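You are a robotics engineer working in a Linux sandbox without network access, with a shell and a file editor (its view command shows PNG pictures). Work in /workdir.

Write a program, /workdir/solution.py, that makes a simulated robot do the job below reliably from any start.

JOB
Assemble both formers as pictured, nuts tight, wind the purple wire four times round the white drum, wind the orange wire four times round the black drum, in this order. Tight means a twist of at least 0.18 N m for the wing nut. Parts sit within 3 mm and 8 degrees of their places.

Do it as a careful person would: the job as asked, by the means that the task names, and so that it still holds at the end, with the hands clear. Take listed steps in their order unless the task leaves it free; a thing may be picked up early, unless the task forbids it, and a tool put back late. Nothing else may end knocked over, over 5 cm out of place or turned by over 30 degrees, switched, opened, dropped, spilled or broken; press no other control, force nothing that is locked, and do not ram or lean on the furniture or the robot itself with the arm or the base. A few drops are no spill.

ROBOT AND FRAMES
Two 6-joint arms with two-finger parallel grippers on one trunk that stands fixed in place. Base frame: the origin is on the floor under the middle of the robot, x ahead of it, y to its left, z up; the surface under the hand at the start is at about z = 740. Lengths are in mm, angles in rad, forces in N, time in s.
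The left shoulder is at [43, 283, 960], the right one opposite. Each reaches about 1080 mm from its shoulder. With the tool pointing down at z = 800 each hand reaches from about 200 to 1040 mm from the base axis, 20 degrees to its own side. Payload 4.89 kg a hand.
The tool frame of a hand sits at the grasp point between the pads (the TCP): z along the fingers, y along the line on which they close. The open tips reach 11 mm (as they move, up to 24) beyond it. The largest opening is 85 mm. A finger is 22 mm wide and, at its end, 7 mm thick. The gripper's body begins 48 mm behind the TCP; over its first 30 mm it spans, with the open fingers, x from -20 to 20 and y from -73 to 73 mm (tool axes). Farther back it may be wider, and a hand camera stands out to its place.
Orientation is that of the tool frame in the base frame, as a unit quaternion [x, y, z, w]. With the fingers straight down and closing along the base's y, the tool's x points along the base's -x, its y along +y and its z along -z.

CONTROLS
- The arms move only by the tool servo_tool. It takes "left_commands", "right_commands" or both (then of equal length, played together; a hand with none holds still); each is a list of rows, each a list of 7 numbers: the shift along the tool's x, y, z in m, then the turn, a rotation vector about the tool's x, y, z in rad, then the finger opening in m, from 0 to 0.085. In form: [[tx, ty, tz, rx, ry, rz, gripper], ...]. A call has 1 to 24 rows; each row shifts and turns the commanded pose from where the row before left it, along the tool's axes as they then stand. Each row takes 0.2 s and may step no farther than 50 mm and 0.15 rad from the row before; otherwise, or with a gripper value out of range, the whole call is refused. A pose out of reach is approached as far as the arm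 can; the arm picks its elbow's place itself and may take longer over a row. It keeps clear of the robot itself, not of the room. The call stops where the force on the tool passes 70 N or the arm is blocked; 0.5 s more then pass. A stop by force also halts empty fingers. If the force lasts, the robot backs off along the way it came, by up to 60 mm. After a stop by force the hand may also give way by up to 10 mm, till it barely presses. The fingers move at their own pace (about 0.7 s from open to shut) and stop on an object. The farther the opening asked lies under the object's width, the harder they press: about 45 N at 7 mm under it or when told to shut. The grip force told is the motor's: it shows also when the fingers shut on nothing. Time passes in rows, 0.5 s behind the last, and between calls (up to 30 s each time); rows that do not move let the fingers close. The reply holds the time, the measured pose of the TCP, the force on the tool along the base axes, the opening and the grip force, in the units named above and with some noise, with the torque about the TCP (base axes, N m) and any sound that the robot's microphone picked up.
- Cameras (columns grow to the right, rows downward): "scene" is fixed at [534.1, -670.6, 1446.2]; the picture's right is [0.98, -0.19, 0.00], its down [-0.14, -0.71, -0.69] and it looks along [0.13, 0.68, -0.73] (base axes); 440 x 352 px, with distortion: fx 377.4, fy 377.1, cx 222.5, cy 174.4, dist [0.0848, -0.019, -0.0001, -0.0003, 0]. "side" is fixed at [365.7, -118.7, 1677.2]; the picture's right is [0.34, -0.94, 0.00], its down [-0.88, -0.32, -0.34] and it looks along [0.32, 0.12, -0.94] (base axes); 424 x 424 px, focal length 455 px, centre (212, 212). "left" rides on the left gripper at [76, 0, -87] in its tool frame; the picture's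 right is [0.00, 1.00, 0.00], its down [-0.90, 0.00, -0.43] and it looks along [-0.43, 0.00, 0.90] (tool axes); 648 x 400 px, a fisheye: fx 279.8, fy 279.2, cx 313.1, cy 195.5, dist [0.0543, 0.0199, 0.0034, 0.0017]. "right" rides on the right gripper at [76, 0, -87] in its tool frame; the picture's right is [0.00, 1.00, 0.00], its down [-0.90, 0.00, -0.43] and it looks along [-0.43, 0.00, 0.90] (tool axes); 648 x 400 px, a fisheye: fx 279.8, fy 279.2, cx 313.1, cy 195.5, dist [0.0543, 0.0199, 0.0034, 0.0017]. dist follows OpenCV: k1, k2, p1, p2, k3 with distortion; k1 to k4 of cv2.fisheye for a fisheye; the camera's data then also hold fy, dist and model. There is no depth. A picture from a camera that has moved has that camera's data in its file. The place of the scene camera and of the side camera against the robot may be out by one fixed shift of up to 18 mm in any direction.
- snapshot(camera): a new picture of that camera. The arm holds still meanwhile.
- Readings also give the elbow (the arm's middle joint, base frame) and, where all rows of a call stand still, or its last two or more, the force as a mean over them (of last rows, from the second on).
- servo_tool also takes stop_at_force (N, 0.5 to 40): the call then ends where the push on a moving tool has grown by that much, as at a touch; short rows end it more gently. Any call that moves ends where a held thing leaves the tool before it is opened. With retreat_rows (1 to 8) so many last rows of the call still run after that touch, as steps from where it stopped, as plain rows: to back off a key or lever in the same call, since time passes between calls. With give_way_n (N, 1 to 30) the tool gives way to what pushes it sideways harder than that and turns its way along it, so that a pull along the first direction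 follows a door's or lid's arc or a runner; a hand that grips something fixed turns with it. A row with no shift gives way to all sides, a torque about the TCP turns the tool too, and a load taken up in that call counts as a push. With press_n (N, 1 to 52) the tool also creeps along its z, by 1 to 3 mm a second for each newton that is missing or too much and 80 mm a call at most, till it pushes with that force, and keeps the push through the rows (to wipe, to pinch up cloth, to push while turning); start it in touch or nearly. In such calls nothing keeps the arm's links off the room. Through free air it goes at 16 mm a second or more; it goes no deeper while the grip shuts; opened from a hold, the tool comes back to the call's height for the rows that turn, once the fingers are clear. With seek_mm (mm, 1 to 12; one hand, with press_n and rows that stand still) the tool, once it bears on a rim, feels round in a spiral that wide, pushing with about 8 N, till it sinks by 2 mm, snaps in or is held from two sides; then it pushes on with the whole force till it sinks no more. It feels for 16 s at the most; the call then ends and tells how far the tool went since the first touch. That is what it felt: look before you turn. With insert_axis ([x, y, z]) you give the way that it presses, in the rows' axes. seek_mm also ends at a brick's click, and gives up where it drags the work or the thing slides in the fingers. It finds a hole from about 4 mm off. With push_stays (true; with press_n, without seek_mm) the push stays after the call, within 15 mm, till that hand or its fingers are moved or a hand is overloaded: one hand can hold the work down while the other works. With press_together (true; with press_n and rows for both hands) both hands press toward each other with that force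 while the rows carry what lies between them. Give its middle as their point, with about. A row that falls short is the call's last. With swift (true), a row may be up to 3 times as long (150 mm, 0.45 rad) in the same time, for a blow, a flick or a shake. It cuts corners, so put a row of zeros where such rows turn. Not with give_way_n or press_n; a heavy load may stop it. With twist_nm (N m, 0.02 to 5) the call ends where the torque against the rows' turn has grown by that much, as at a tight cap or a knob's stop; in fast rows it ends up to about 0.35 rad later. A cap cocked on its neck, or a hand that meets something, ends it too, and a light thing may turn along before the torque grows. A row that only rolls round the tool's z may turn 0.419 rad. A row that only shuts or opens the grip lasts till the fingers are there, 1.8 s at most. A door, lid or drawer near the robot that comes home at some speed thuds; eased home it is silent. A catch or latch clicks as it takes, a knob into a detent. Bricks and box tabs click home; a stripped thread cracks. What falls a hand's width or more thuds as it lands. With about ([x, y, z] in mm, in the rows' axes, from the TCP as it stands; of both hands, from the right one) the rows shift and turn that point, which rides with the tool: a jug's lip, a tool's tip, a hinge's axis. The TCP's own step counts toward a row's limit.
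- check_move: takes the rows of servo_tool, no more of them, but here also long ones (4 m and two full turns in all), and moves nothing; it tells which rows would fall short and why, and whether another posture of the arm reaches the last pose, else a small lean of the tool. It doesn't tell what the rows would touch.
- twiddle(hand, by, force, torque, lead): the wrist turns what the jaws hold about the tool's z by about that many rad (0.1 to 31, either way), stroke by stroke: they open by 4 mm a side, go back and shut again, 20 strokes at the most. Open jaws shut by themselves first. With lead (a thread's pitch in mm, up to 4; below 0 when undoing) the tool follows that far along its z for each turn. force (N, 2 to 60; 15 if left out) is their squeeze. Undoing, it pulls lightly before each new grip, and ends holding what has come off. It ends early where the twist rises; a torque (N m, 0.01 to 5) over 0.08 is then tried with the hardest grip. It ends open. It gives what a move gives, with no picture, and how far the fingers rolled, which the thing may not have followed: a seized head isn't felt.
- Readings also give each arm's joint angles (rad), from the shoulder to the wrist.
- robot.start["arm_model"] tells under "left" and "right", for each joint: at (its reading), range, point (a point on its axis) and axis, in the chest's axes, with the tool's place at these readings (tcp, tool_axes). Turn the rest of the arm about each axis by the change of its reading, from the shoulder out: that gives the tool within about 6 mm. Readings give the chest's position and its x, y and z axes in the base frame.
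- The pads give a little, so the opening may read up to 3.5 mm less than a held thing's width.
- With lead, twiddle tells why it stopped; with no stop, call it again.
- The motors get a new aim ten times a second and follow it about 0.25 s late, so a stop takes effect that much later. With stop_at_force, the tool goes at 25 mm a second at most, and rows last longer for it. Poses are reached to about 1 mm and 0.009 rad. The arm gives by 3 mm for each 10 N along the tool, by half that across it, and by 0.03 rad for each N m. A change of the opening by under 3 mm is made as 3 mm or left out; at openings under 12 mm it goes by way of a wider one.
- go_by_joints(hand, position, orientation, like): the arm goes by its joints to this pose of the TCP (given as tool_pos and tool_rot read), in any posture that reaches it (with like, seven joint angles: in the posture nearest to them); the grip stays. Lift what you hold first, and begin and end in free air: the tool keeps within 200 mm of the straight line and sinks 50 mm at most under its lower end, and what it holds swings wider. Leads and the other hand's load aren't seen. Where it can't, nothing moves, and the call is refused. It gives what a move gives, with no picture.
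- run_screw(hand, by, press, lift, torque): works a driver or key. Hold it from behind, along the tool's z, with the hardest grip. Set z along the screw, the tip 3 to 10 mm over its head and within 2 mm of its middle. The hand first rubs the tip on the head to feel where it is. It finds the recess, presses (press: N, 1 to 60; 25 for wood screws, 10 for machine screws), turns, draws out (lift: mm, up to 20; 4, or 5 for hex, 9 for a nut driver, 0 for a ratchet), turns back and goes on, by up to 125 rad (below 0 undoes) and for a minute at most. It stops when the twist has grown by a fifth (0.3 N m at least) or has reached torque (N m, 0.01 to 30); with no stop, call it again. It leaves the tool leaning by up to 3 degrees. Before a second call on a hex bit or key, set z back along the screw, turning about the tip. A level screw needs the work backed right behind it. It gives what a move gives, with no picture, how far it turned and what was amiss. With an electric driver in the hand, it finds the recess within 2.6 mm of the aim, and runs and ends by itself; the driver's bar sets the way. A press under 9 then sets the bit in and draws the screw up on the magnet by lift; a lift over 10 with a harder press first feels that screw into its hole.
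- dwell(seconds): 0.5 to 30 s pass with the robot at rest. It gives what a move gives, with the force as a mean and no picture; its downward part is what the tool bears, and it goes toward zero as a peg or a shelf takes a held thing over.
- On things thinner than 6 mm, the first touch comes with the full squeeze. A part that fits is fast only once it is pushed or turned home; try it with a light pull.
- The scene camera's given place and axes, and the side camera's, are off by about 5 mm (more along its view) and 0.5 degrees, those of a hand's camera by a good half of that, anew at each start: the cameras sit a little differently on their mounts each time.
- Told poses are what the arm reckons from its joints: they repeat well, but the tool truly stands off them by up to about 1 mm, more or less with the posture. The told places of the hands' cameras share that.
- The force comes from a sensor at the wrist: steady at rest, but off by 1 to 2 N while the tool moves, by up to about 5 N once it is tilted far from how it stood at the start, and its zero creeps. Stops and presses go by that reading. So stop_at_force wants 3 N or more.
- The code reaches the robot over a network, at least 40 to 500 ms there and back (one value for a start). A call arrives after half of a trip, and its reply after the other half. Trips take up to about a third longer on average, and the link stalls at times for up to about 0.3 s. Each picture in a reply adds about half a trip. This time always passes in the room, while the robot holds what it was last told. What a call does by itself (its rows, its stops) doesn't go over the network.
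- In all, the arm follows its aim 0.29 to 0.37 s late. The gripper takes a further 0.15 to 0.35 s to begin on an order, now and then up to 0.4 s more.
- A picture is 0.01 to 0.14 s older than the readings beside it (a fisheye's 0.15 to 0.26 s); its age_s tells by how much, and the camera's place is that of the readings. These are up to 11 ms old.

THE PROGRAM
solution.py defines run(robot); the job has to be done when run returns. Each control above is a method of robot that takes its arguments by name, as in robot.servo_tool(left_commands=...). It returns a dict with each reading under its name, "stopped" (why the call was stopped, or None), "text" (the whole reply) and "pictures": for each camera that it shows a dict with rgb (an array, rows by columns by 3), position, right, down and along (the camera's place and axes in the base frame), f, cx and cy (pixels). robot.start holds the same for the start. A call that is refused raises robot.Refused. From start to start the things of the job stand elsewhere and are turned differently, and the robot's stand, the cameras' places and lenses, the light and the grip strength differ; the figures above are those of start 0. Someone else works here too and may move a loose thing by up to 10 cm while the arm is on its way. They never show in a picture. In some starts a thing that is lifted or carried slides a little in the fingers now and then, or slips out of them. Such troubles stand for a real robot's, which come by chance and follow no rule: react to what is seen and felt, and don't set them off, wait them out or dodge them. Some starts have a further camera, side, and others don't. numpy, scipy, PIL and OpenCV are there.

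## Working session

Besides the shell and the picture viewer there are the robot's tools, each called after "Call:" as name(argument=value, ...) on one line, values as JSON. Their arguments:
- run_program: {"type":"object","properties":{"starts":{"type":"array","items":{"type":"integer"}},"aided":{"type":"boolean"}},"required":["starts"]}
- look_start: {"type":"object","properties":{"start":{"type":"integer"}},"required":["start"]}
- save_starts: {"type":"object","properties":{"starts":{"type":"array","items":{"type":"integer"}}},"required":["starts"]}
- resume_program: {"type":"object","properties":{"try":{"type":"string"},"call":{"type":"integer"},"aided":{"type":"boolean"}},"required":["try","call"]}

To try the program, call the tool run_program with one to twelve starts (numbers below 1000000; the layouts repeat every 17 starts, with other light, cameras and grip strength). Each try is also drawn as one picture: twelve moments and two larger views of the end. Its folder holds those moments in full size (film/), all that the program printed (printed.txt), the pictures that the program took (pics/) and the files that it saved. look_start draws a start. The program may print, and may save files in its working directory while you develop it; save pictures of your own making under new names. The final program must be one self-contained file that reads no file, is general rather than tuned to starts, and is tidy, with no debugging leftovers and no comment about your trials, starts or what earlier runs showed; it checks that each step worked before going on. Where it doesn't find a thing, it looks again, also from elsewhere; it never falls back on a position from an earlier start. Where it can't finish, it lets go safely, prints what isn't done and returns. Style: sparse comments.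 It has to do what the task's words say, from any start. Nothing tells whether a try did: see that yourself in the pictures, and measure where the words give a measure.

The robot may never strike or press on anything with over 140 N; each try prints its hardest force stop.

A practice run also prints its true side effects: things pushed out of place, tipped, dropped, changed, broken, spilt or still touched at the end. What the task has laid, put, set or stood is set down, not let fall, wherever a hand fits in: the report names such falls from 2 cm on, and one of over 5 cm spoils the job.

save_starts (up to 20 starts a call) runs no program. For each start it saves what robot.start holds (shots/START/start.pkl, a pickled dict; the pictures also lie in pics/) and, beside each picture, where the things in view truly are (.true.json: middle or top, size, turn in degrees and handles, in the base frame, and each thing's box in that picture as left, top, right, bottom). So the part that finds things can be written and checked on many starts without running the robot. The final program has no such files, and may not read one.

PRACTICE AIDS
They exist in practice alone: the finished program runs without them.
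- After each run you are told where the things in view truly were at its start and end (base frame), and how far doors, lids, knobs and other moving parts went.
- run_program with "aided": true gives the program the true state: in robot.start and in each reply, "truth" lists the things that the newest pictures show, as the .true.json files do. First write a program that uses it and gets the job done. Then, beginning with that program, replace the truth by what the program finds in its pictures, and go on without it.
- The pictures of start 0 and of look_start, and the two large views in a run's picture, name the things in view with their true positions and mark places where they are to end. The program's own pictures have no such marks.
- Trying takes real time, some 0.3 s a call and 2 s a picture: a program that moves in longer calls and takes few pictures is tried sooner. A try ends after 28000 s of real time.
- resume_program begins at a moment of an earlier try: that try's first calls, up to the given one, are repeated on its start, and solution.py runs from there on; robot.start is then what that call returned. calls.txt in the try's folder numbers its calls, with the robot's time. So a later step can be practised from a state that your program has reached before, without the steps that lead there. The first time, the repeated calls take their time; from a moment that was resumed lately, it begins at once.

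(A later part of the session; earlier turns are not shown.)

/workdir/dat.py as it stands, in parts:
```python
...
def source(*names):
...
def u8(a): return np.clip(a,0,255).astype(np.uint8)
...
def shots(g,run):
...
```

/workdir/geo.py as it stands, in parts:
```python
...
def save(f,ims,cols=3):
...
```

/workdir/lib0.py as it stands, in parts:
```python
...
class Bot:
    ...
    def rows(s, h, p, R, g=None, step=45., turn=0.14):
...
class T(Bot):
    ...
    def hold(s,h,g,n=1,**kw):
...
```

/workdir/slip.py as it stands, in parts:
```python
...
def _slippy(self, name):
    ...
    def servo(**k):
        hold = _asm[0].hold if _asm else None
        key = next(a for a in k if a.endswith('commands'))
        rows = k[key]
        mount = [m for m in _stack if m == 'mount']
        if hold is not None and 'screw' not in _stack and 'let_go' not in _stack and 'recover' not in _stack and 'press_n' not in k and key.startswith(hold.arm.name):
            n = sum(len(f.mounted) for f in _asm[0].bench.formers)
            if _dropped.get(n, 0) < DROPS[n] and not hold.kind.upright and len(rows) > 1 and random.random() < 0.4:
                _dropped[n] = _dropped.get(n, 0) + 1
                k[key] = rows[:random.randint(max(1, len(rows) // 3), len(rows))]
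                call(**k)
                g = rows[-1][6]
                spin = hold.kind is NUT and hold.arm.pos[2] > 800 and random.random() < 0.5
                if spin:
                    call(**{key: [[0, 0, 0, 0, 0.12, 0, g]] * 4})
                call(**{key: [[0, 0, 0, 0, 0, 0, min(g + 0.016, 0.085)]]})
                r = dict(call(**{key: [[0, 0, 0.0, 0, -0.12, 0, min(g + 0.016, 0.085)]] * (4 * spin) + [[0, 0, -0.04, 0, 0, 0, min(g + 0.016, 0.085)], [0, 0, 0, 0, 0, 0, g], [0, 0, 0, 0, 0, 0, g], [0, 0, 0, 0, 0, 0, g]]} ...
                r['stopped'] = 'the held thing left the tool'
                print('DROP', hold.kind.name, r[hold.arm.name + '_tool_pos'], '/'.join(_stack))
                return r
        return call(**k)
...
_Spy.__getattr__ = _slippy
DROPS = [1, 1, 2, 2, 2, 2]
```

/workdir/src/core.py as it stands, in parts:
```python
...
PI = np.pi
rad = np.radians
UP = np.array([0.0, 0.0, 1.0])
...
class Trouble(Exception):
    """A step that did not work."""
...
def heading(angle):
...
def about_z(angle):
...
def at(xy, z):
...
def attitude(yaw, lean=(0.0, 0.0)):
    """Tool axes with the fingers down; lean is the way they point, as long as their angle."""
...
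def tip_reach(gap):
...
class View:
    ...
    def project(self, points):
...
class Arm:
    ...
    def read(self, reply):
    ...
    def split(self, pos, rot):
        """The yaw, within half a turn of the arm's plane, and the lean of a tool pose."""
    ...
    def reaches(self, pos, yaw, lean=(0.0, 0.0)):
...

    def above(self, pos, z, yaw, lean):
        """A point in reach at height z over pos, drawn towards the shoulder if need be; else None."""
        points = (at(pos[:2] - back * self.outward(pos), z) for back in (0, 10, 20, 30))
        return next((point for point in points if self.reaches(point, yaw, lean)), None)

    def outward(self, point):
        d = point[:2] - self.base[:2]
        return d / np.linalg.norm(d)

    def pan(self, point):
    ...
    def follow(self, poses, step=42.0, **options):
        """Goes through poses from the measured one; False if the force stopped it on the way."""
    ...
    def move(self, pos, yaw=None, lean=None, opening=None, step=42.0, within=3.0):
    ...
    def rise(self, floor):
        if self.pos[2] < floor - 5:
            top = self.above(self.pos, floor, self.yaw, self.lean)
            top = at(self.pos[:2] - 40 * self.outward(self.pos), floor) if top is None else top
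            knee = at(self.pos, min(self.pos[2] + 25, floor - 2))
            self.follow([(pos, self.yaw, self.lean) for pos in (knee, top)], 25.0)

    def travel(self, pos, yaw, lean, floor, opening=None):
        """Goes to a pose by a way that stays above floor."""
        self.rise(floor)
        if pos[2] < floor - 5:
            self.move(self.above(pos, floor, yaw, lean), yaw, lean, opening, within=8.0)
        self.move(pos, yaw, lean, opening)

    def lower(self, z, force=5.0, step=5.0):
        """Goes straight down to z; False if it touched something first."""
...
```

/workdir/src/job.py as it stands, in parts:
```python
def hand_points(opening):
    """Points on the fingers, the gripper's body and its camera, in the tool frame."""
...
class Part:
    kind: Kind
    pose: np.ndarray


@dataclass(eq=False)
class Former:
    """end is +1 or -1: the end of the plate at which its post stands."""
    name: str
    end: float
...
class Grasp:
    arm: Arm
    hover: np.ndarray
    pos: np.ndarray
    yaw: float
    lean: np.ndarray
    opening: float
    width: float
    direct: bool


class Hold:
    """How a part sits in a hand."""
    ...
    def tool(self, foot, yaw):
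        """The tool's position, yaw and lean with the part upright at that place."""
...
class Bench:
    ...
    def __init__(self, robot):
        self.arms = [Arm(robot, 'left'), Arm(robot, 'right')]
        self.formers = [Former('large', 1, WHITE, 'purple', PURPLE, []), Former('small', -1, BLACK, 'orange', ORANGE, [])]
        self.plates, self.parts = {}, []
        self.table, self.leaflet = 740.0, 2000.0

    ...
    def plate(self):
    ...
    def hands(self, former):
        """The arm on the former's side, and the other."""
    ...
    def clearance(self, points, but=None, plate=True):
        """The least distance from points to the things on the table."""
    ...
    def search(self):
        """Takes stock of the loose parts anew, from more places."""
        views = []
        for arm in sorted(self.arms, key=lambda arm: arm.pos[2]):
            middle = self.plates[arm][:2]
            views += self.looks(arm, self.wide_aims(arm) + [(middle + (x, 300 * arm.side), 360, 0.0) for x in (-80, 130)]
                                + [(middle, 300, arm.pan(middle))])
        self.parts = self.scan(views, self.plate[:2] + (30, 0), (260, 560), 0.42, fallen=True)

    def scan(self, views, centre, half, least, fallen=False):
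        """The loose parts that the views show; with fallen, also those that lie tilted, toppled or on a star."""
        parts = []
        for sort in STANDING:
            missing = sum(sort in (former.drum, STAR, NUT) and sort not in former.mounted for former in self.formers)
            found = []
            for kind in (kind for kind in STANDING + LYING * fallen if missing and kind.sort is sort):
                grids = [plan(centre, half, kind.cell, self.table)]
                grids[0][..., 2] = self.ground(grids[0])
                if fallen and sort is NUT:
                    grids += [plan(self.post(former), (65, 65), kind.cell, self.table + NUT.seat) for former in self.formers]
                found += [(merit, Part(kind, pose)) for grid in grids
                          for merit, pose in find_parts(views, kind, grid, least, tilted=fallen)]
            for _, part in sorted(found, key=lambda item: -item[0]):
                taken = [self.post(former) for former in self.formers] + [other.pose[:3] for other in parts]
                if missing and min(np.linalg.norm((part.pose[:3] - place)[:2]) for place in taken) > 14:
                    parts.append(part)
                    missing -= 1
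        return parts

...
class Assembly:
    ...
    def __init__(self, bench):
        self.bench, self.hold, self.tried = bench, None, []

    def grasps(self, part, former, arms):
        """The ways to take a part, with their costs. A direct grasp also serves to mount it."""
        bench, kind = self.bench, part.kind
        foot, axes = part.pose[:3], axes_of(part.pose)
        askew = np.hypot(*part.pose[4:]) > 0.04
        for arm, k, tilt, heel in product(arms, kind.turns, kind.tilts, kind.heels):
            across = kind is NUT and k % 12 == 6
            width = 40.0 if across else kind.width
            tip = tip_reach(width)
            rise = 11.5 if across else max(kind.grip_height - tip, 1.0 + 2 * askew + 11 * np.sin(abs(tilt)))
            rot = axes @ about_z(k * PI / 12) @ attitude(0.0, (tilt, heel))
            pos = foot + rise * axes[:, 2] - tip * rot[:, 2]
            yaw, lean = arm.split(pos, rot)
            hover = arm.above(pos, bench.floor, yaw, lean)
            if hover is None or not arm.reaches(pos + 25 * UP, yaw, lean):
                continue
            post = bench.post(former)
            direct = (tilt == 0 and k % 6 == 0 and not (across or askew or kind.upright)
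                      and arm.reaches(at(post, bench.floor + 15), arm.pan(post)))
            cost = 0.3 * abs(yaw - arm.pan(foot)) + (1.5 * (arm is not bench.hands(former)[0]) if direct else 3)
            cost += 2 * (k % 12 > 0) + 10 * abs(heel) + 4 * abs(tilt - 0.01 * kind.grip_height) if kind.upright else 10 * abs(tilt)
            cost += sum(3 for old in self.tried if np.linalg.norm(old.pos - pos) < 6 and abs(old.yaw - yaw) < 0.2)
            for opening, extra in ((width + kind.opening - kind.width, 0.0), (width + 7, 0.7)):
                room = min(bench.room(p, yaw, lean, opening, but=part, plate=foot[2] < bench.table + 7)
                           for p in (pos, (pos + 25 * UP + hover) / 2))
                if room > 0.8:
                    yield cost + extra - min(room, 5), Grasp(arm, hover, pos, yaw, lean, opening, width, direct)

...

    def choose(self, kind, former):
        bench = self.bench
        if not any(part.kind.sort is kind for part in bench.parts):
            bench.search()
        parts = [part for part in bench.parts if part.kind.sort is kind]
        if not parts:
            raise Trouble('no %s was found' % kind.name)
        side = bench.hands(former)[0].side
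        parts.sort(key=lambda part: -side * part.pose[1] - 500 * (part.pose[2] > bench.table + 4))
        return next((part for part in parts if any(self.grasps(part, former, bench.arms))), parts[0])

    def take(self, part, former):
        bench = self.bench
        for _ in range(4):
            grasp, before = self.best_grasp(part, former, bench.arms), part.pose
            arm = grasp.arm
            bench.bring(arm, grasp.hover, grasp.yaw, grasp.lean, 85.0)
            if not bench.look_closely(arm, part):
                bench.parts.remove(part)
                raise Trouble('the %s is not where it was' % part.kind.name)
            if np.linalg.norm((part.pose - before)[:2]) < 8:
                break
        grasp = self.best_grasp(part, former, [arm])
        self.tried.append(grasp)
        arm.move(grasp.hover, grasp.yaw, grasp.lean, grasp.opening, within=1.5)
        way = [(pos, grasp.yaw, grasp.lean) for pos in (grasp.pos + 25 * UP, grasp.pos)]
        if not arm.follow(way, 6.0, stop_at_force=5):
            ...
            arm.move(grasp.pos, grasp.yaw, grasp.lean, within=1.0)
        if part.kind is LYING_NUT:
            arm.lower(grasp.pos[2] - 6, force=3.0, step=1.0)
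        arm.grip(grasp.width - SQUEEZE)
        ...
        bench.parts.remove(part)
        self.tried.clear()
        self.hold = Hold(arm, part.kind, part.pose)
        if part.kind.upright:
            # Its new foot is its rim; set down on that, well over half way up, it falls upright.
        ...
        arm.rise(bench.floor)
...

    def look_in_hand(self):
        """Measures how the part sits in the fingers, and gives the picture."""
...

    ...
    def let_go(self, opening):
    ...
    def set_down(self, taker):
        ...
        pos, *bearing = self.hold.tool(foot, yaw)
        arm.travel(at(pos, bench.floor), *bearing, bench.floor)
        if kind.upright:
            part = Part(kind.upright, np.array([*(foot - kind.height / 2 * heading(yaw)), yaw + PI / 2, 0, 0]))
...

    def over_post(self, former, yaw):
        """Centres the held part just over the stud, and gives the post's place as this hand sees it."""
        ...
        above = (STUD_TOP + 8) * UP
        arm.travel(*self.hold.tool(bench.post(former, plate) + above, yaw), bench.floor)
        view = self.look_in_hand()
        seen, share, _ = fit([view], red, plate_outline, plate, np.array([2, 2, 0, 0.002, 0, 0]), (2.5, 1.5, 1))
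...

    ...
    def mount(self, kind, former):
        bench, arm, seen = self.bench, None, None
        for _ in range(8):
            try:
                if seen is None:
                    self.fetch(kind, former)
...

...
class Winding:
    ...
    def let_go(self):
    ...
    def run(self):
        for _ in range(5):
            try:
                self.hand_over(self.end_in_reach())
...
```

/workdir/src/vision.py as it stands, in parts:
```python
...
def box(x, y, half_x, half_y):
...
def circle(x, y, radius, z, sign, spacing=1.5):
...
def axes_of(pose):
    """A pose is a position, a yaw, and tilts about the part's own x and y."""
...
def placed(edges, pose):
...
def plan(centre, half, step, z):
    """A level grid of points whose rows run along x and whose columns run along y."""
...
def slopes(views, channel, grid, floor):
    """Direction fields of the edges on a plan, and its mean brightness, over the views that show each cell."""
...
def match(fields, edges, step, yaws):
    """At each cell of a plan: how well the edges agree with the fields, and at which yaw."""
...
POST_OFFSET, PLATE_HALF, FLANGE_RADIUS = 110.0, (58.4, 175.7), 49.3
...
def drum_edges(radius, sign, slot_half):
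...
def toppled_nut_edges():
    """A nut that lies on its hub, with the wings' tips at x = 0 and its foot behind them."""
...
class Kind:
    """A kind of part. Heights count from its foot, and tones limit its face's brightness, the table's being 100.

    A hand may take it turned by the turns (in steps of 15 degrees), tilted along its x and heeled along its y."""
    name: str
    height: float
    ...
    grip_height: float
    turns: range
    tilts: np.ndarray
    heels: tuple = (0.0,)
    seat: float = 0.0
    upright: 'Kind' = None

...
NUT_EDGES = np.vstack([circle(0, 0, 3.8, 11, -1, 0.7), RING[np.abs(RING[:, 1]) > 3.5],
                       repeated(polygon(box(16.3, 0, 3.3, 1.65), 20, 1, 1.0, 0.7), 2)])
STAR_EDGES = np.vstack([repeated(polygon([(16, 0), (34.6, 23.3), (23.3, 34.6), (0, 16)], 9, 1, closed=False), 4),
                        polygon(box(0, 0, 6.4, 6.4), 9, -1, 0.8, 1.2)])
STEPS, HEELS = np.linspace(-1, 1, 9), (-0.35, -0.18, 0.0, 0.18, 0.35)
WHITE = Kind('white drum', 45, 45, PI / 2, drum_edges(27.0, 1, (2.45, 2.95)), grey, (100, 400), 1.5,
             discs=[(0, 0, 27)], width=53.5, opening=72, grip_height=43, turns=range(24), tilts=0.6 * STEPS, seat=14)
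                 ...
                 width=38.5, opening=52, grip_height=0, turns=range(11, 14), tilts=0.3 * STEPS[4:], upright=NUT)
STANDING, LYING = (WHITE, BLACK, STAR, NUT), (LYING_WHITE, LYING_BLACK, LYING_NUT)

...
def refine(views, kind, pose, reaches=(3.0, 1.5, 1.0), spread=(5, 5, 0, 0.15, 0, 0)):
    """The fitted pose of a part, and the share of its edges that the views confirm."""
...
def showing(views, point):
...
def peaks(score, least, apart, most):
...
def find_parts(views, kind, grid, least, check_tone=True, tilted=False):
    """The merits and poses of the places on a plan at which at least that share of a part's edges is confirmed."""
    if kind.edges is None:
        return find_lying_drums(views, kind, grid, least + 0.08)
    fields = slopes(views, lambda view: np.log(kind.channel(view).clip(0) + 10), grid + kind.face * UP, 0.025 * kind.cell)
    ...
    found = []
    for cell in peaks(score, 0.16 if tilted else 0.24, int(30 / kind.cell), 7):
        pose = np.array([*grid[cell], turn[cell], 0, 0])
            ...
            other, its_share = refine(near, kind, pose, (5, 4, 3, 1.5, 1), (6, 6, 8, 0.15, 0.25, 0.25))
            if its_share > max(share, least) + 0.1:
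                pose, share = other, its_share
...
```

```bash
cd /workdir && python - <<'E'
def rep(a,b):
    global s
    assert s.count(a)==1,a
    s=s.replace(a,b)
s=open('src/vision.py').read()
rep('''    A hand may take it turned by the turns (in steps of 15 degrees), tilted along its x and heeled along its y."""''',
'''    A hand may take it turned by the turns (in steps of 15 degrees), tilted along its x and heeled along its y.
    Taken by its ends, it has these: their middle's x, their distance, and the height for the finger tips."""''')
rep("    turns: range\n","    turns: tuple\n")
rep("    heels: tuple = (0.0,)\n","    heels: tuple = (0.0,)\n    ends: tuple = None\n")
a=s.index("WHITE = Kind("); b=s.index("STANDING, LYING =")
s=s[:a]+'''ANY, SQUARE = tuple(range(24)), (0, 6, 12, 18)
WHITE = Kind('white drum', 45, 45, PI / 2, drum_edges(27.0, 1, (2.45, 2.95)), grey, (100, 400), 1.5, [(0, 0, 27)],
             width=53.5, opening=72, grip_height=43, turns=ANY, tilts=0.6 * STEPS, seat=14)
BLACK = Kind('black drum', 45, 45, PI / 2, drum_edges(20.9, 0, (3.1, 3.2)), grey, (0, 85), 1.5, [(0, 0, 21)],
             width=41.5, opening=60, grip_height=44, turns=ANY, tilts=0.6 * STEPS, seat=14)
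STAR = Kind('star', 9, 9, PI / 2, STAR_EDGES, yellow, (100, 400), 2.0, [(0, 0, 21)] + [(*xy, 13) for xy in box(0, 0, 22, 22)],
            width=48.5, opening=68, grip_height=22.3, turns=SQUARE, tilts=0.22 * STEPS, seat=59)
NUT = Kind('nut', 20, 11, PI, NUT_EDGES, grey, (40, 400), 1.0, [(0, 0, 9.5), (-14, 0, 6), (14, 0, 6)],
           width=18, opening=32, grip_height=27, turns=SQUARE, tilts=0.45 * STEPS, ends=(0, 40, 11.5), seat=68)
LYING_WHITE = Kind('toppled white drum', 54, 45, PI, None, grey, (115, 400), 3.0, [(0, 0, 35)],
                   width=53.5, opening=72, grip_height=40, turns=SQUARE, tilts=0.6 * STEPS[4:], heels=HEELS,
                   ends=(0, 45, 19), upright=WHITE)
LYING_BLACK = Kind('toppled black drum', 42, 30, PI, None, grey, (0, 75), 3.0, [(0, 0, 31)],
                   width=41.5, opening=60, grip_height=36, turns=SQUARE, tilts=0.6 * STEPS[4:], heels=HEELS,
                   ends=(0, 45, 14), upright=BLACK)
LYING_NUT = Kind('toppled nut', 18, 12, 2 * PI, toppled_nut_edges(), grey, (0, 400), 1.0, [(-10, 0, 10), (-3, -13, 8), (-3, 13, 8)],
                 width=38.5, opening=52, grip_height=0, turns=(6, 11, 12, 13, 18), tilts=0.3 * STEPS[4:],
                 ends=(-8, 15, 4), upright=NUT)
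'''+s[b:]
open('src/vision.py','w').write(s)

s=open('src/job.py').read()
rep("    width: float\n    direct: bool\n","    width: float\n    by_ends: bool\n    direct: bool\n")
rep('''    kind: Kind
    pose: np.ndarray

''','''    kind: Kind
    pose: np.ndarray

    def outline(self):
        rims = [circle(x, y, radius, z, 0, 8.0) for x, y, radius in self.kind.discs for z in (0, self.kind.height)]
        return placed(np.vstack(rims), self.pose)[:, :3]

''')
rep("self.bench, self.hold, self.tried = bench, None, []","self.bench, self.hold, self.load, self.tried = bench, None, None, []")
a=s.index("            across = kind is NUT and k % 12 == 6"); b=s.index("    def choose(")
s=s[:a]+'''            by_ends = kind.ends is not None and k % 12 == 6
            x, width, rise = kind.ends if by_ends else (0, kind.width, kind.grip_height - tip_reach(kind.width))
            rise = max(rise, 1.0 + 2 * askew + 11 * np.sin(abs(tilt)))
            rot = axes @ about_z(k * PI / 12) @ attitude(0.0, (tilt, heel))
            pos = foot + axes @ (x, 0, rise) - tip_reach(width) * rot[:, 2]
            yaw, lean = arm.split(pos, rot)
            hover = arm.above(pos, bench.floor, yaw, lean)
            if by_ends and heel or hover is None or not arm.reaches(pos + 25 * UP, yaw, lean):
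                continue
            post = bench.post(former)
            direct = (tilt == 0 and k % 6 == 0 and not (by_ends or askew or kind.upright)
                      and arm.reaches(at(post, bench.floor + 15), arm.pan(post)))
            cost = 0.3 * abs(yaw - arm.pan(foot)) + (1.5 * (arm is not bench.hands(former)[0]) if direct else 3)
            if kind.upright:
                cost += 6 * by_ends + 2 * (k % 6 > 0) + 10 * abs(heel) + 4 * abs(tilt - 0.01 * kind.grip_height)
            else:
                cost += 10 * abs(tilt)
            cost += sum(3 for old in self.tried if np.linalg.norm(old.pos - pos) < 6 and abs(old.yaw - yaw) < 0.2)
            for opening, extra in ((width + kind.opening - kind.width, 0.0), (width + 7, 0.7)):
                room = min(bench.room(p, yaw, lean, opening, but=part, plate=foot[2] < bench.table + 7)
                           for p in (pos, (pos + 25 * UP + hover) / 2))
                if room > 0.8:
                    yield cost + extra - min(room, 5), Grasp(arm, hover, pos, yaw, lean, opening, width, by_ends, direct)

    def best_grasp(self, part, former, arms):
        options = list(self.grasps(part, former, arms))
        if not options:
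            self.bench.parts.remove(part)
            raise Trouble('no hand can take the %s' % part.kind.name)
        return min(options, key=lambda option: option[0])[1]

'''+s[b:]
rep("        if part.kind is LYING_NUT:\n            arm.lower","        if part.kind is LYING_NUT and not grasp.by_ends:\n            arm.lower")
a=s.index("        self.hold = Hold(arm, part.kind, part.pose)\n"); b=s.index("    def look_in_hand")
s=s[:a]+'''        self.hold, self.load = Hold(arm, part.kind, part.pose), (part.outline() - arm.pos) @ arm.rot
        if part.kind.upright and not grasp.by_ends:
            # Set down on its rim, well over half way up, it falls upright.
            pose = np.array([*part.pose[:3], grasp.yaw + PI, 0, 1.0 + 0.5 * grasp.lean @ heading(grasp.yaw)[:2]])
            pose[:3] += (16 if part.kind is LYING_NUT else 22.5) * heading(grasp.yaw) - part.kind.height / 2 * axes_of(pose)[:, 0]
            self.hold = Hold(arm, part.kind.upright, pose)
        return grasp

    def carry(self, pos, yaw, lean):
        """Carries the held part to a pose, no higher than the things on the table require."""
        bench, arm = self.bench, self.hold.arm
        body = np.vstack([hand_points(arm.gap), self.load])
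        loose = bench.table + 10 + max([20] + [part.kind.height for part in bench.parts])
        steps = int(max(np.linalg.norm(pos - arm.pos) / 30, abs(yaw - arm.yaw) / 0.27)) + 2
        way = list(zip(*(np.linspace(a, b, steps) for a, b in zip((arm.pos, arm.yaw, arm.lean), (pos, yaw, lean)))))
        heights = []
        for point, *bearing in way:
            points = at(point, 0) + body @ attitude(*bearing).T
            levels = np.arange(loose - points[:, 2].min(), bench.floor, 6.0)
            heights.append(next((z for z in levels if bench.clearance(points + z * UP) > 12
                                 and arm.reaches(at(point, z), *bearing)), bench.floor))
        heights = ndimage.maximum_filter1d(heights, 3).clip([arm.pos[2]] + [0] * (steps - 2) + [pos[2]])
        if not arm.follow([(at(point, z), *bearing) for (point, *bearing), z in zip(way, heights)], 32.0):
            raise Trouble('the %s hand was stopped: %s' % (arm.name, arm.stopped))
        arm.move(pos, yaw, lean)

'''+s[b:]
a=s.index("        arm.travel(at(pos, bench.floor), *bearing, bench.floor)\n        if kind.upright:"); b=s.index("    def over_post")
s=s[:a]+'''        self.carry(pos + 22 * UP, *bearing)
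        if arm.lower(pos[2] + 8, step=4.0):
            arm.lower(pos[2] - 12, force=3.0, step=2.0)
        bench.parts.append(Part(kind, np.array([*foot, yaw, 0, 0])))
        self.let_go(opening)

'''+s[b:]
rep("        arm.travel(*self.hold.tool(bench.post(former, plate) + above, yaw), bench.floor)\n","        self.carry(*self.hold.tool(bench.post(former, plate) + above, yaw))\n")
rep('''        for _ in range(4):
            if self.take(''','''        for _ in range(5):
            if self.take(''')
rep("        for _ in range(8):\n            try:\n                if seen is None:","        for _ in range(14):\n            try:\n                if seen is None:")
open('src/job.py','w').write(s)
E
grep -n -A14 'def recover' src/job.py; grep -n -A12 'DROP\|> search' runs/036_start20/log.txt | grep -E 'search|scan|choose' | cut -c1-250
```

```text
539:    def recover(self, former):
540-        """Leaves both hands empty and above the things."""
541-        for arm in self.bench.arms:
542-            arm.rest()
543-            arm.rise(self.bench.floor)
544-        if self.holding():
545-            try:
546-                self.set_down(self.bench.hands(former)[0])
547-            except Trouble as trouble:
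548-                print('Trying again:', trouble)
549-        if self.holding():
550-            self.hold.arm.lower(self.bench.table)
551-            self.let_go(min(self.hold.arm.gap + 14, 85.0))
552-            self.bench.parts.clear()
553-        if self.hold is not None:
102: 110.5       > search()
242: 241.7       > search()
302: 327.4       > search()
452: 474.6       > search()
548: 577.0       > search()
814: 851.3       > search()
856: 910.1       > search()
946:1028.1       > search()
```

```bash
cd /workdir && python - <<'E'
def rep(a,b):
    global s
    assert s.count(a)==1,a
    s=s.replace(a,b)
s=open('src/job.py').read()
rep('''            heights.append(next((z for z in levels if bench.clearance(points + z * UP) > 12
                                 and arm.reaches(at(point, z), *bearing)), bench.floor))
''','''            heights.append(next((z for z in levels if bench.clearance(points + z * UP) > 12), bench.floor))
''')
rep('''        if not arm.follow([(at(point, z), *bearing) for (point, *bearing), z in zip(way, heights)], 32.0):
''','''        way = [(arm.near(at(point, z), *bearing), *bearing) for (point, *bearing), z in zip(way, heights)]
        if not arm.follow(way, 32.0):
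''')
rep('''            hover = arm.above(pos, bench.floor, yaw, lean)
            if by_ends and heel or hover is None or not arm.reaches(pos + 25 * UP, yaw, lean):
''','''            hover = arm.near(at(pos, bench.floor), yaw, lean)
            if by_ends and heel or not (arm.reaches(hover, yaw, lean) and arm.reaches(pos + 25 * UP, yaw, lean)):
''')
open('src/job.py','w').write(s)
s=open('src/core.py').read()
a=s.index("    def above(self"); b=s.index("    def outward(")
s=s[:a]+'''    def near(self, pos, yaw, lean):
        """The point, drawn towards the shoulder by up to 30 mm if it is out of reach."""
        points = [pos - at(back * self.outward(pos), 0) for back in (0, 10, 20, 30)]
        return next((point for point in points if self.reaches(point, yaw, lean)), points[-1])

'''+s[b:]
rep('''            top = self.above(self.pos, floor, self.yaw, self.lean)
            top = at(self.pos[:2] - 40 * self.outward(self.pos), floor) if top is None else top
''','''            top = self.near(at(self.pos, floor), self.yaw, self.lean)
''')
rep("self.move(self.above(pos, floor, yaw, lean), yaw","self.move(self.near(at(pos, floor), yaw, lean), yaw")
open('src/core.py','w').write(s)
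E
grep -n 'above(' src/*.py; sed -n '795,945p' runs/036_start20/log.txt | grep -E 'search|scan|choose|picture|fit|on_post' | cut -c1-200
```

```text
 845.1   > on_post(right, nut, small)
 847.6        picture 91
              fit nut from [ 703.45 -135.07  808.4     0.28    0.      0.  ] by [-1.31 -0.65 -0.76  0.08  0.    0.  ] share 0.17
              fit nut from [ 703.45 -135.07  815.4     1.54    0.      0.  ] by [-0.33 -0.43 -2.5   0.03  0.    0.  ] share 0.13
 851.3        picture 92
              fit nut from [ 703.45 -135.07  808.4     2.16    0.      0.  ] by [-0.2   0.84  0.55  0.07  0.    0.  ] share 0.25
              fit nut from [ 703.45 -135.07  815.4     2.41    0.      0.  ] by [ 0.31 -0.86  1.62 -0.    0.    0.  ] share 0.18
 851.3     > choose(nut, small)
 851.3       > search()
 854.2        picture 93
 857.3        picture 94
 860.2        picture 95
 863.0        picture 96
 866.4        picture 97
 875.0        picture 98
 878.1        picture 99
 880.9        picture 100
 883.8        picture 101
 887.2        picture 102
 887.2         > scan([view, view, view, view, view, view, view, view], [734.02 -25.21], [260, 560], 0.42)
 887.2         < scan = []
 887.2     ! choose: Trouble('no nut was found')
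 910.1     > choose(nut, small)
 910.1       > search()
 912.9        picture 103
 915.9        picture 104
 918.7        picture 105
 921.9        picture 106
 926.2        picture 107
 934.8        picture 108
 937.8        picture 109
 940.6        picture 110
 943.5        picture 111
 947.1        picture 112
 947.1         > scan([view, view, view, view, view, view, view, view], [734.02 -25.21], [260, 560], 0.42)
 947.1         < scan = [toppled nut[ 822.46 -222.88  739.98    5.66]]
 947.1     < choose = toppled nut[ 822.46 -222.88  739.98    5.66]
 977.1        picture 113
 977.1         > scan([view], [ 822.46 -222.88  739.98    5.66    0.      0.  ], [135, 135], 0.62)
 977.1         < scan = []
1005.1     > choose(nut, small)
1005.1     < choose = nut[572.49 -25.07 739.98   4.71]
1009.9        picture 114
1009.9         > scan([view], [572.49 -25.07 739.98   4.71   0.     0.  ], [135, 135], 0.62)
1009.9         < scan = [nut[576.07 -22.55 739.98   1.22]]
1028.1     > choose(nut, small)
```

```bash
cd /workdir && cat > t23.py <<'E'
from dat import *
from PIL import Image
np.set_printoptions(precision=2,suppress=True)
g=source('core','vision','job'); V=shots(g,'036_start20'); rows=[]
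for S in (V[93:103],V[103:113]):
    t=[t for v in S for t in v.truth if t['name']=='wing nut' and t['centre'][2]<760]; print([x['centre'] for x in t[::3]])
    c=np.array(t[0]['centre'],float); ims=[]
    for v in S:
        p=v.project(c)
        if not(20<p[0]<630 and 20<p[1]<380): continue
        M=np.array([[1/4,0,p[0]-25],[0,1/4,p[1]-25]])
        ims.append(cv2.warpAffine(u8(v.rgb*1.2),M,(200,200),flags=cv2.INTER_CUBIC|cv2.WARP_INVERSE_MAP))
    rows.append(np.hstack((ims+[0*ims[0]]*8)[:8]))
    for half in ((40,40),(260,560)):
        F=g['find_parts'](S,g['LYING_NUT'],g['plan'](c if half[0]<50 else (734,-25),half,1.0,740),0.0,tilted=True)
        print(half,[(round(m,2),(p[:2]-c[:2]).round(),round(p[3],2),round(g['refine'](g['showing'](S,p[:3]),g['LYING_NUT'],p,spread=(5,5,0,.15,.4,0))[1],2)) for m,p in F])
Image.fromarray(np.vstack(rows)).save('v/a.png')
E
python t23.py
```

```text
[[817.0, -219.0, 748.0], [817.0, -219.0, 748.0], [817.0, -219.0, 748.0], [817.0, -219.0, 748.0]]
(40, 40) [(np.float64(0.11), array([ 5., -4.]), np.float64(5.66), np.float64(0.49))]
(260, 560) [(np.float64(0.14), array([-150.,  131.]), np.float64(3.58), np.float64(0.41)), (np.float64(0.11), array([-138.,  250.]), np.float64(5.59), np.float64(0.35)), (np.float64(0.12), array([-155.,  220.]), np.float64(0.4), np.float64(0.4)), (np.float64(0.11), array([-155.,  160.]), np.float64(2.89), np.float64(0.35)), (np.float64(0.12), array([-154.,  190.]), np.float64(5.92), np.float64(0.39)), (np.float64(0.1), array([-151.,   38.]), np.float64(5.36), np.float64(0.34)), (np.float64(0.1), array([-134.,  277.]), np.float64(0.7), np.float64(0.34))]
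[[817.0, -219.0, 748.0], [817.0, -219.0, 748.0], [817.0, -219.0, 748.0], [817.0, -219.0, 748.0]]
(40, 40) [(np.float64(0.11), array([ 5., -4.]), np.float64(5.67), np.float64(0.48)), (np.float64(0.07), array([-13.,  -9.]), np.float64(2.63), np.float64(0.33))]
(260, 560) [(np.float64(0.13), array([-150.,  131.]), np.float64(3.58), np.float64(0.38)), (np.float64(0.13), array([-154.,  219.]), np.float64(0.36), np.float64(0.42)), (np.float64(0.13), array([-154.,  160.]), np.float64(0.39), np.float64(0.41)), (np.float64(0.11), array([-137.,  249.]), np.float64(5.55), np.float64(0.37)), (np.float64(0.11), array([-154.,  190.]), np.float64(5.92), np.float64(0.38)), (np.float64(0.09), array([-152.,   38.]), np.float64(5.34), np.float64(0.32)), (np.float64(0.1), array([-134.,  277.]), np.float64(0.73), np.float64(0.35))]
```

View /workdir/v/a.png

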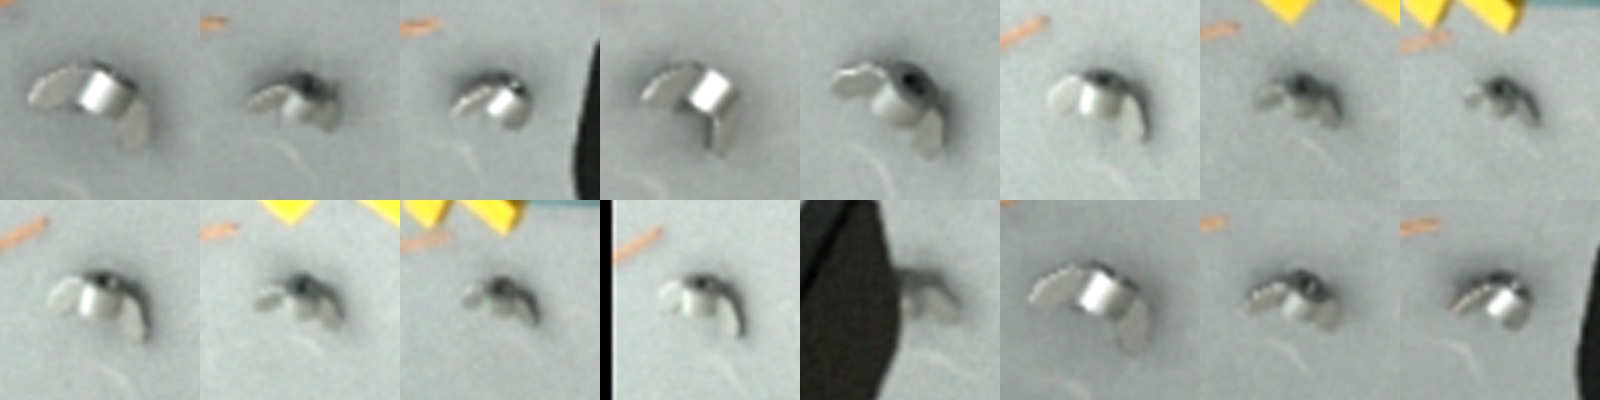

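```bash
cd /workdir && cat > t24.py <<'E'
from dat import *
import itertools
np.set_printoptions(precision=2,suppress=True)
g=source('core','vision','job'); globals().update({k:v for k,v in g.items() if not k.startswith('__')})
out=[]
for run in ('034_start24','034_start27','034_start25','036_start18','036_start20','036_start24'):
    V=shots(g,run); groups=[list(x) for k,x in itertools.groupby(V,key=lambda v:'search' in v.tag) if k]
    B=[v for v in V if 'survey' in v.tag]; seen=[]
    for S in groups:
        S=S[:10]
        T={tuple(t['centre']):t for v in S for t in v.truth if t['name']=='wing nut' and t.get('tilt',0)>20}
        for c,t in T.items():
            if c not in seen: seen.append(c); out.append((run,S,B,t))
pickle.dump([(r,[{k:x for k,x in vars(v).items()} for v in S],[vars(v) for v in B],t) for r,S,B,t in out],open('/tmp/nuts.pkl','wb'))
for run,S,B,t in out:
    c=np.array(t['centre'],float); mid=np.mean(S[0].post,0)
    grid=plan(mid[:2]+(30,0),(260,560),1.0,740); on=(np.abs(grid-mid)[...,:2]<PLATE_HALF).all(2); grid[on,2]=748
    for p in S[0].post: grid[np.linalg.norm((grid-p)[...,:2],axis=2)<49.3,2]=754
    k=LYING_NUT
    score,turn=match(slopes(S,lambda view: np.log(k.channel(view).clip(0)+10),grid+12*UP,0.025),k.edges,1.0,np.arange(0,2*PI,rad(6)))
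    L=[]
    for cell in peaks(score,0.1,30,30):
        pose=np.array([*grid[cell],turn[cell],0,0]); near=showing(S,pose[:3]+12*UP)
        if not near: continue
        pose,share=refine(near,k,pose,spread=(5,5,0,.15,.4,0))
        true=np.linalg.norm((pose[:3]-c)[:2])<12; plate=(np.abs(pose[:3]-mid)[:2]<np.array(PLATE_HALF)+15).all()
        L.append((true,plate,share,score[cell],pose))
    f=lambda L:' '.join('%.2f/%.2f%s'%(l[2],l[3],(l[4][:2]-mid[:2]).round()) for l in sorted(L,key=lambda l:-l[2])[:2])
    print(run,c-mid.round(),t['tilt'],'TRUE',f([l for l in L if l[0]]),'| plate',f([l for l in L if not l[0] and l[1]]),'| table',f([l for l in L if not l[0] and not l[1]]))
E
python t24.py
```

```text
034_start24 [-116. -191.    8.] 90 TRUE 0.87/0.44[-121. -196.] | plate 0.28/0.23[-53.  79.] 0.27/0.21[ 3. 84.] | table 0.40/0.19[236.  92.] 0.33/0.20[ 250. -210.]
034_start27 [-37.  -5.  16.] 90 TRUE 0.69/0.51[-44.  -3.] | plate 0.38/0.34[-40.  20.] 0.27/0.23[-40.  66.] | table 0.33/0.22[ 249. -217.] 0.31/0.19[212. 183.]
036_start20 [ 114. -194.    8.] 90 TRUE 0.49/0.22[ 117. -200.] | plate 0.29/0.23[-40.  65.] 0.28/0.22[-39. -24.] | table 0.32/0.19[218. 203.] 0.31/0.20[247. 198.]
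036_start24 [ -93. -120.    8.] 90 TRUE 0.63/0.36[ -97. -115.] | plate 0.26/0.20[ 1. 82.] 0.25/0.19[-63. -20.] | table 0.37/0.20[236.  93.] 0.31/0.26[-117. -129.]
```

```bash
cd /workdir && python - <<'E'
def rep(a,b):
    global s
    assert s.count(a)==1,a
    s=s.replace(a,b)
s=open('src/vision.py').read()
rep("peaks(score, 0.16 if tilted else 0.24, int(30 / kind.cell), 7)","peaks(score, 0.16 if tilted else 0.24, int(30 / kind.cell), 16 if tilted else 7)")
rep("least + 0.08)","least + 0.12)")
rep("if its_share > max(share, least) + 0.1:","if its_share > max(share + 0.1, 0.52):")
open('src/vision.py','w').write(s)
s=open('src/job.py').read()
rep("self.plates, self.parts = {}, []","self.plates, self.parts, self.misses = {}, [], []")
rep('''        self.parts = self.scan(views, self.plate[:2] + (30, 0), (260, 560), 0.42, fallen=True)
''','''        near, far = self.plate[0] - 260, min(self.leaflet, self.plate[0] + 290)
        self.parts = self.scan(views, ((near + far) / 2, self.plate[1]), ((far - near) / 2, 560), 0.37, fallen=True)
''')
rep('''                found += [(merit, Part(kind, pose)) for grid in grids
                          for merit, pose in find_parts(views, kind, grid, least, tilted=fallen)]
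''','''                for merit, pose in (item for grid in grids for item in find_parts(views, kind, grid, least, tilted=fallen)):
                    misses = sum(np.linalg.norm(pose[:2] - place) < 12 for place in self.misses * fallen)
                    found.append((merit * 0.6**misses, Part(kind, pose)))
''')
rep('''        bench = self.bench
        for _ in range(4):
            grasp, before =''','''        bench = self.bench
        bench.misses.append(part.pose[:2])
        for _ in range(4):
            grasp, before =''')
rep("        self.tried.clear()\n","        self.tried, bench.misses = [], []\n")
rep('''        if self.hold is not None:
            self.bench.parts.clear()
''','''        if self.hold is not None or len(self.tried) > 1:
            self.bench.parts.clear()
''')
open('src/job.py','w').write(s)
s=open('slip.py').read()
s=s.replace("and not hold.kind.upright ","").replace("random.random() < 0.4","random.random() < 0.6")
s=s.replace("DROPS = [1, 1, 2, 2, 2, 2]","DROPS = [2, 2, 1, 1, 2, 2]")
s=s.replace("spin = hold.kind is NUT and hold.arm.pos[2] > 800 and random.random() < 0.5","spin = hold.kind is not STAR and hold.arm.pos[2] > 790 and hold.arm.lean @ hold.arm.lean < 0.01 and random.random() < 0.3")
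open('slip.py','w').write(s)
E
python mk.py nowind && cat slip.py >> solution.py
```

```text
(no output)
```

Call:
run_program(starts=[23,27,29,31], aided=true)

```text
start 23: the program ran to its end; ended at 2408 s after 1108 calls; force stops 0; side effects: none; picture: runs/037_start23/film.png
truly, at the start (base frame, mm): white drum middle [960.0, -16.0, 762.0], turned 121.0 degrees; keeper star middle [952.0, 141.0, 744.0], turned 23.0 degrees; black drum middle [884.0, 44.0, 762.0], turned -174.0 degrees; keeper star middle [924.0, -126.0, 744.0], turned -56.0 degrees; wing nut middle [731.0, -7.0, 750.0], turned -67.0 degrees; wing nut middle [705.0, -127.0, 750.0], turned 18.0 degrees; purple wire middle [759.0, 285.0, 741.0]; orange wire middle [762.0, -333.0, 741.0]
truly, at the end (base frame, mm): white drum middle [803.0, 84.0, 776.0], turned -180.0 degrees; keeper star middle [803.0, 85.0, 803.0], turned 0.0 degrees; black drum middle [802.0, -136.0, 777.0], turned 180.0 degrees; keeper star middle [803.0, -135.0, 804.0], turned -89.0 degrees; wing nut middle [803.0, 85.0, 818.0], turned 41.0 degrees; wing nut middle [676.0, -166.0, 748.0], turned 148.0 degrees; purple wire middle [759.0, 285.0, 741.0]; orange wire middle [762.0, -333.0, 741.0]
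Trying again: the white drum was not gripped well
DROP white drum [777.4, -19.0, 843.0] mount/fetch/set_down
Trying again: what the left hand held slipped out
DROP black drum [864.4, 26.2, 853.8] mount/fetch/set_down/carry
Trying again: what the left hand held slipped out
DROP black drum [785.1, -30.7, 851.8] mount/fetch/set_down/carry
Trying again: what the right hand held slipped out
DROP star [798.3, -21.6, 833.8] mount/fetch/set_down/carry
Trying again: what the left hand held slipped out
DROP star [804.6, -134.8, 872.3] mount/put_on/slide_on
Trying again: what the right hand held slipped out
DROP nut [755.6, -13.0, 843.5] mount/fetch/set_down/carry
Trying again: what the right hand held slipped out
DROP nut [782.6, 28.4, 891.1] mount/put_on/over_post/carry
Trying again: what the left hand held slipped out
Trying again: the toppled nut was not gripped well
Trying again: the toppled nut was not gripped well
Trying again: the toppled nut was not gripped well
Trying again: the toppled nut was not gripped well
DROP nut [753.8, -131.1, 903.1] mount/put_on/over_post/carry
Trying again: what the right hand held slipped out
Trying again: no nut was found
Trying again: the nut is not where it was
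Trying again: the nut is not where it was
Trying again: the nut is not where it was
Trying again: no nut was found
Trying again: no hand can take the nut
Trying again: the nut is not where it was
Trying again: the nut is not where it was
Trying again: the nut is not where it was
Trying again: no hand can take the nut
Trying again: no hand can take the nut
Trying again: no nut was found
Trying again: no nut was found
Stopped: the nut could not be put on the small former
Not done: the nut of the small former; winding the purple wire; winding the orange wire
ended at 2408 s

start 27: the program ran to its end; ended at 1378 s after 646 calls; force stops 0; side effects: none; picture: runs/037_start27/film.png
truly, at the start (base frame, mm): white drum middle [877.0, -371.0, 762.0], turned 25.0 degrees; keeper star middle [832.0, -123.0, 744.0], turned 108.0 degrees; black drum middle [911.0, 175.0, 762.0], turned 10.0 degrees; keeper star middle [804.0, -235.0, 744.0], turned -46.0 degrees; wing nut middle [566.0, -31.0, 750.0], turned 85.0 degrees; wing nut middle [619.0, -52.0, 750.0], turned -113.0 degrees; purple wire middle [659.0, 235.0, 741.0]; orange wire middle [662.0, -383.0, 741.0]
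truly, at the end (base frame, mm): white drum middle [703.0, 35.0, 776.0], turned 90.0 degrees; keeper star middle [703.0, 35.0, 803.0], turned 92.0 degrees; black drum middle [703.0, -185.0, 776.0], turned 0.0 degrees; keeper star middle [702.0, -185.0, 803.0], turned 0.0 degrees; wing nut middle [703.0, 35.0, 818.0], turned -142.0 degrees; wing nut middle [703.0, -185.0, 818.0], turned -111.0 degrees; purple wire middle [659.0, 235.0, 741.0]; orange wire middle [662.0, -383.0, 741.0]
DROP white drum [846.2, -301.3, 878.4] mount/put_on/over_post/carry
Trying again: what the right hand held slipped out
DROP white drum [734.7, -42.4, 894.7] mount/put_on/over_post/carry
Trying again: what the right hand held slipped out
DROP black drum [703.8, -184.9, 842.9] mount/put_on/slide_on
Trying again: what the left hand held slipped out
DROP star [704.2, 34.6, 871.2] mount/put_on/slide_on
Trying again: what the right hand held slipped out
DROP star [703.5, -184.6, 897.5] mount/put_on/over_post/carry
Trying again: what the right hand held slipped out
DROP nut [653.6, 10.6, 890.4] mount/put_on/over_post/carry
Trying again: what the left hand held slipped out
DROP nut [627.4, 2.3, 885.3] mount/fetch/set_down/carry
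Trying again: what the left hand held slipped out
DROP nut [640.7, -57.5, 844.0] mount/fetch/set_down/carry
Trying again: what the left hand held slipped out
DROP nut [691.7, -71.4, 844.3] mount/fetch/set_down/carry
Trying again: what the right hand held slipped out
ended at 1378 s

start 29: the program ran to its end; ended at 2003 s after 1024 calls; force stops 0; side effects: none; picture: runs/037_start29/film.png
truly, at the start (base frame, mm): white drum middle [943.0, -32.0, 762.0], turned -24.0 degrees; keeper star middle [937.0, 215.0, 744.0], turned 170.0 degrees; black drum middle [883.0, 75.0, 762.0], turned -163.0 degrees; keeper star middle [928.0, -227.0, 744.0], turned -46.0 degrees; wing nut middle [700.0, -11.0, 750.0], turned -51.0 degrees; wing nut middle [684.0, -100.0, 750.0], turned -70.0 degrees; purple wire middle [759.0, 235.0, 741.0]; orange wire middle [762.0, -383.0, 741.0]
truly, at the end (base frame, mm): white drum middle [803.0, 35.0, 776.0], turned -180.0 degrees; keeper star middle [803.0, 34.0, 803.0], turned 180.0 degrees; black drum middle [803.0, -186.0, 777.0], turned 180.0 degrees; keeper star middle [803.0, -185.0, 804.0], turned -91.0 degrees; wing nut middle [803.0, 35.0, 818.0], turned 39.0 degrees; wing nut middle [644.0, -79.0, 748.0], turned 8.0 degrees; purple wire middle [759.0, 235.0, 741.0]; orange wire middle [762.0, -383.0, 741.0]
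DROP white drum [880.7, -51.7, 875.9] mount/fetch/set_down/carry
Trying again: what the right hand held slipped out
DROP white drum [870.0, -46.4, 877.8] mount/fetch/set_down/carry
Trying again: what the right hand held slipped out
DROP black drum [804.1, -75.0, 831.7] mount/fetch/set_down
Trying again: what the left hand held slipped out
DROP black drum [804.0, -96.3, 860.0] mount/put_on/over_post/carry
Trying again: what the right hand held slipped out
DROP star [856.3, 104.5, 885.4] mount/put_on/over_post/carry
Trying again: what the left hand held slipped out
DROP star [805.2, -184.2, 879.2] mount/put_on/slide_on
Trying again: what the right hand held slipped out
DROP nut [804.1, 35.0, 903.8] mount/put_on/over_post/carry
Trying again: what the left hand held slipped out
DROP nut [719.0, -125.6, 839.8] mount/put_on/over_post/carry
Trying again: what the right hand held slipped out
DROP nut [761.6, -155.0, 896.4] mount/put_on/over_post/carry
Trying again: what the right hand held slipped out
Trying again: the toppled nut is not where it was
Trying again: the toppled nut is not where it was
Trying again: the toppled nut is not where it was
Trying again: the toppled nut is not where it was
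Trying again: the toppled nut is not where it was
Trying again: the toppled nut is not where it was
Trying again: the toppled nut is not where it was
Trying again: the toppled nut is not where it was
Trying again: no nut was found
Trying again: no nut was found
Trying again: the toppled nut is not where it was
Trying again: the nut is not where it was
Stopped: the nut could not be put on the small former
Not done: the nut of the small former; winding the purple wire; winding the orange wire
ended at 2002 s

start 31: the program ran to its end; ended at 1175 s after 505 calls; force stops 0; side effects: none; picture: runs/037_start31/film.png
truly, at the start (base frame, mm): white drum middle [889.0, -174.0, 762.0], turned 158.0 degrees; keeper star middle [946.0, 128.0, 744.0], turned 172.0 degrees; black drum middle [917.0, 39.0, 762.0], turned -55.0 degrees; keeper star middle [948.0, -317.0, 744.0], turned -126.0 degrees; wing nut middle [681.0, -112.0, 750.0], turned -167.0 degrees; wing nut middle [700.0, -182.0, 750.0], turned 97.0 degrees; purple wire middle [759.0, 185.0, 741.0]; orange wire middle [762.0, -433.0, 741.0]
truly, at the end (base frame, mm): white drum middle [727.0, -108.0, 771.0], turned 50.0 degrees; keeper star middle [946.0, 128.0, 744.0], turned 172.0 degrees; black drum middle [917.0, 39.0, 762.0], turned -55.0 degrees; keeper star middle [948.0, -317.0, 744.0], turned -126.0 degrees; wing nut middle [675.0, -113.0, 750.0], turned -163.0 degrees; wing nut middle [700.0, -182.0, 750.0], turned 97.0 degrees; purple wire middle [759.0, 185.0, 741.0]; orange wire middle [762.0, -433.0, 741.0]
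DROP white drum [875.6, -151.9, 878.3] mount/put_on/over_post/carry
Trying again: what the right hand held slipped out
DROP white drum [798.7, -171.0, 891.5] mount/fetch/set_down/carry
Trying again: what the right hand held slipped out
Trying again: no white drum was found
Trying again: no white drum was found
Trying again: no white drum was found
Trying again: no white drum was found
Trying again: no white drum was found
Trying again: no white drum was found
Trying again: no white drum was found
Trying again: no white drum was found
Trying again: no white drum was found
Trying again: no white drum was found
Trying again: no white drum was found
Trying again: no white drum was found
Stopped: the white drum could not be put on the large former
Not done: the white drum of the large former; the black drum of the small former; the star of the large former; the star of the small former; the nut of the large former; the nut of the small former; winding the purple wire; winding the orange wire
ended at 1175 s
```

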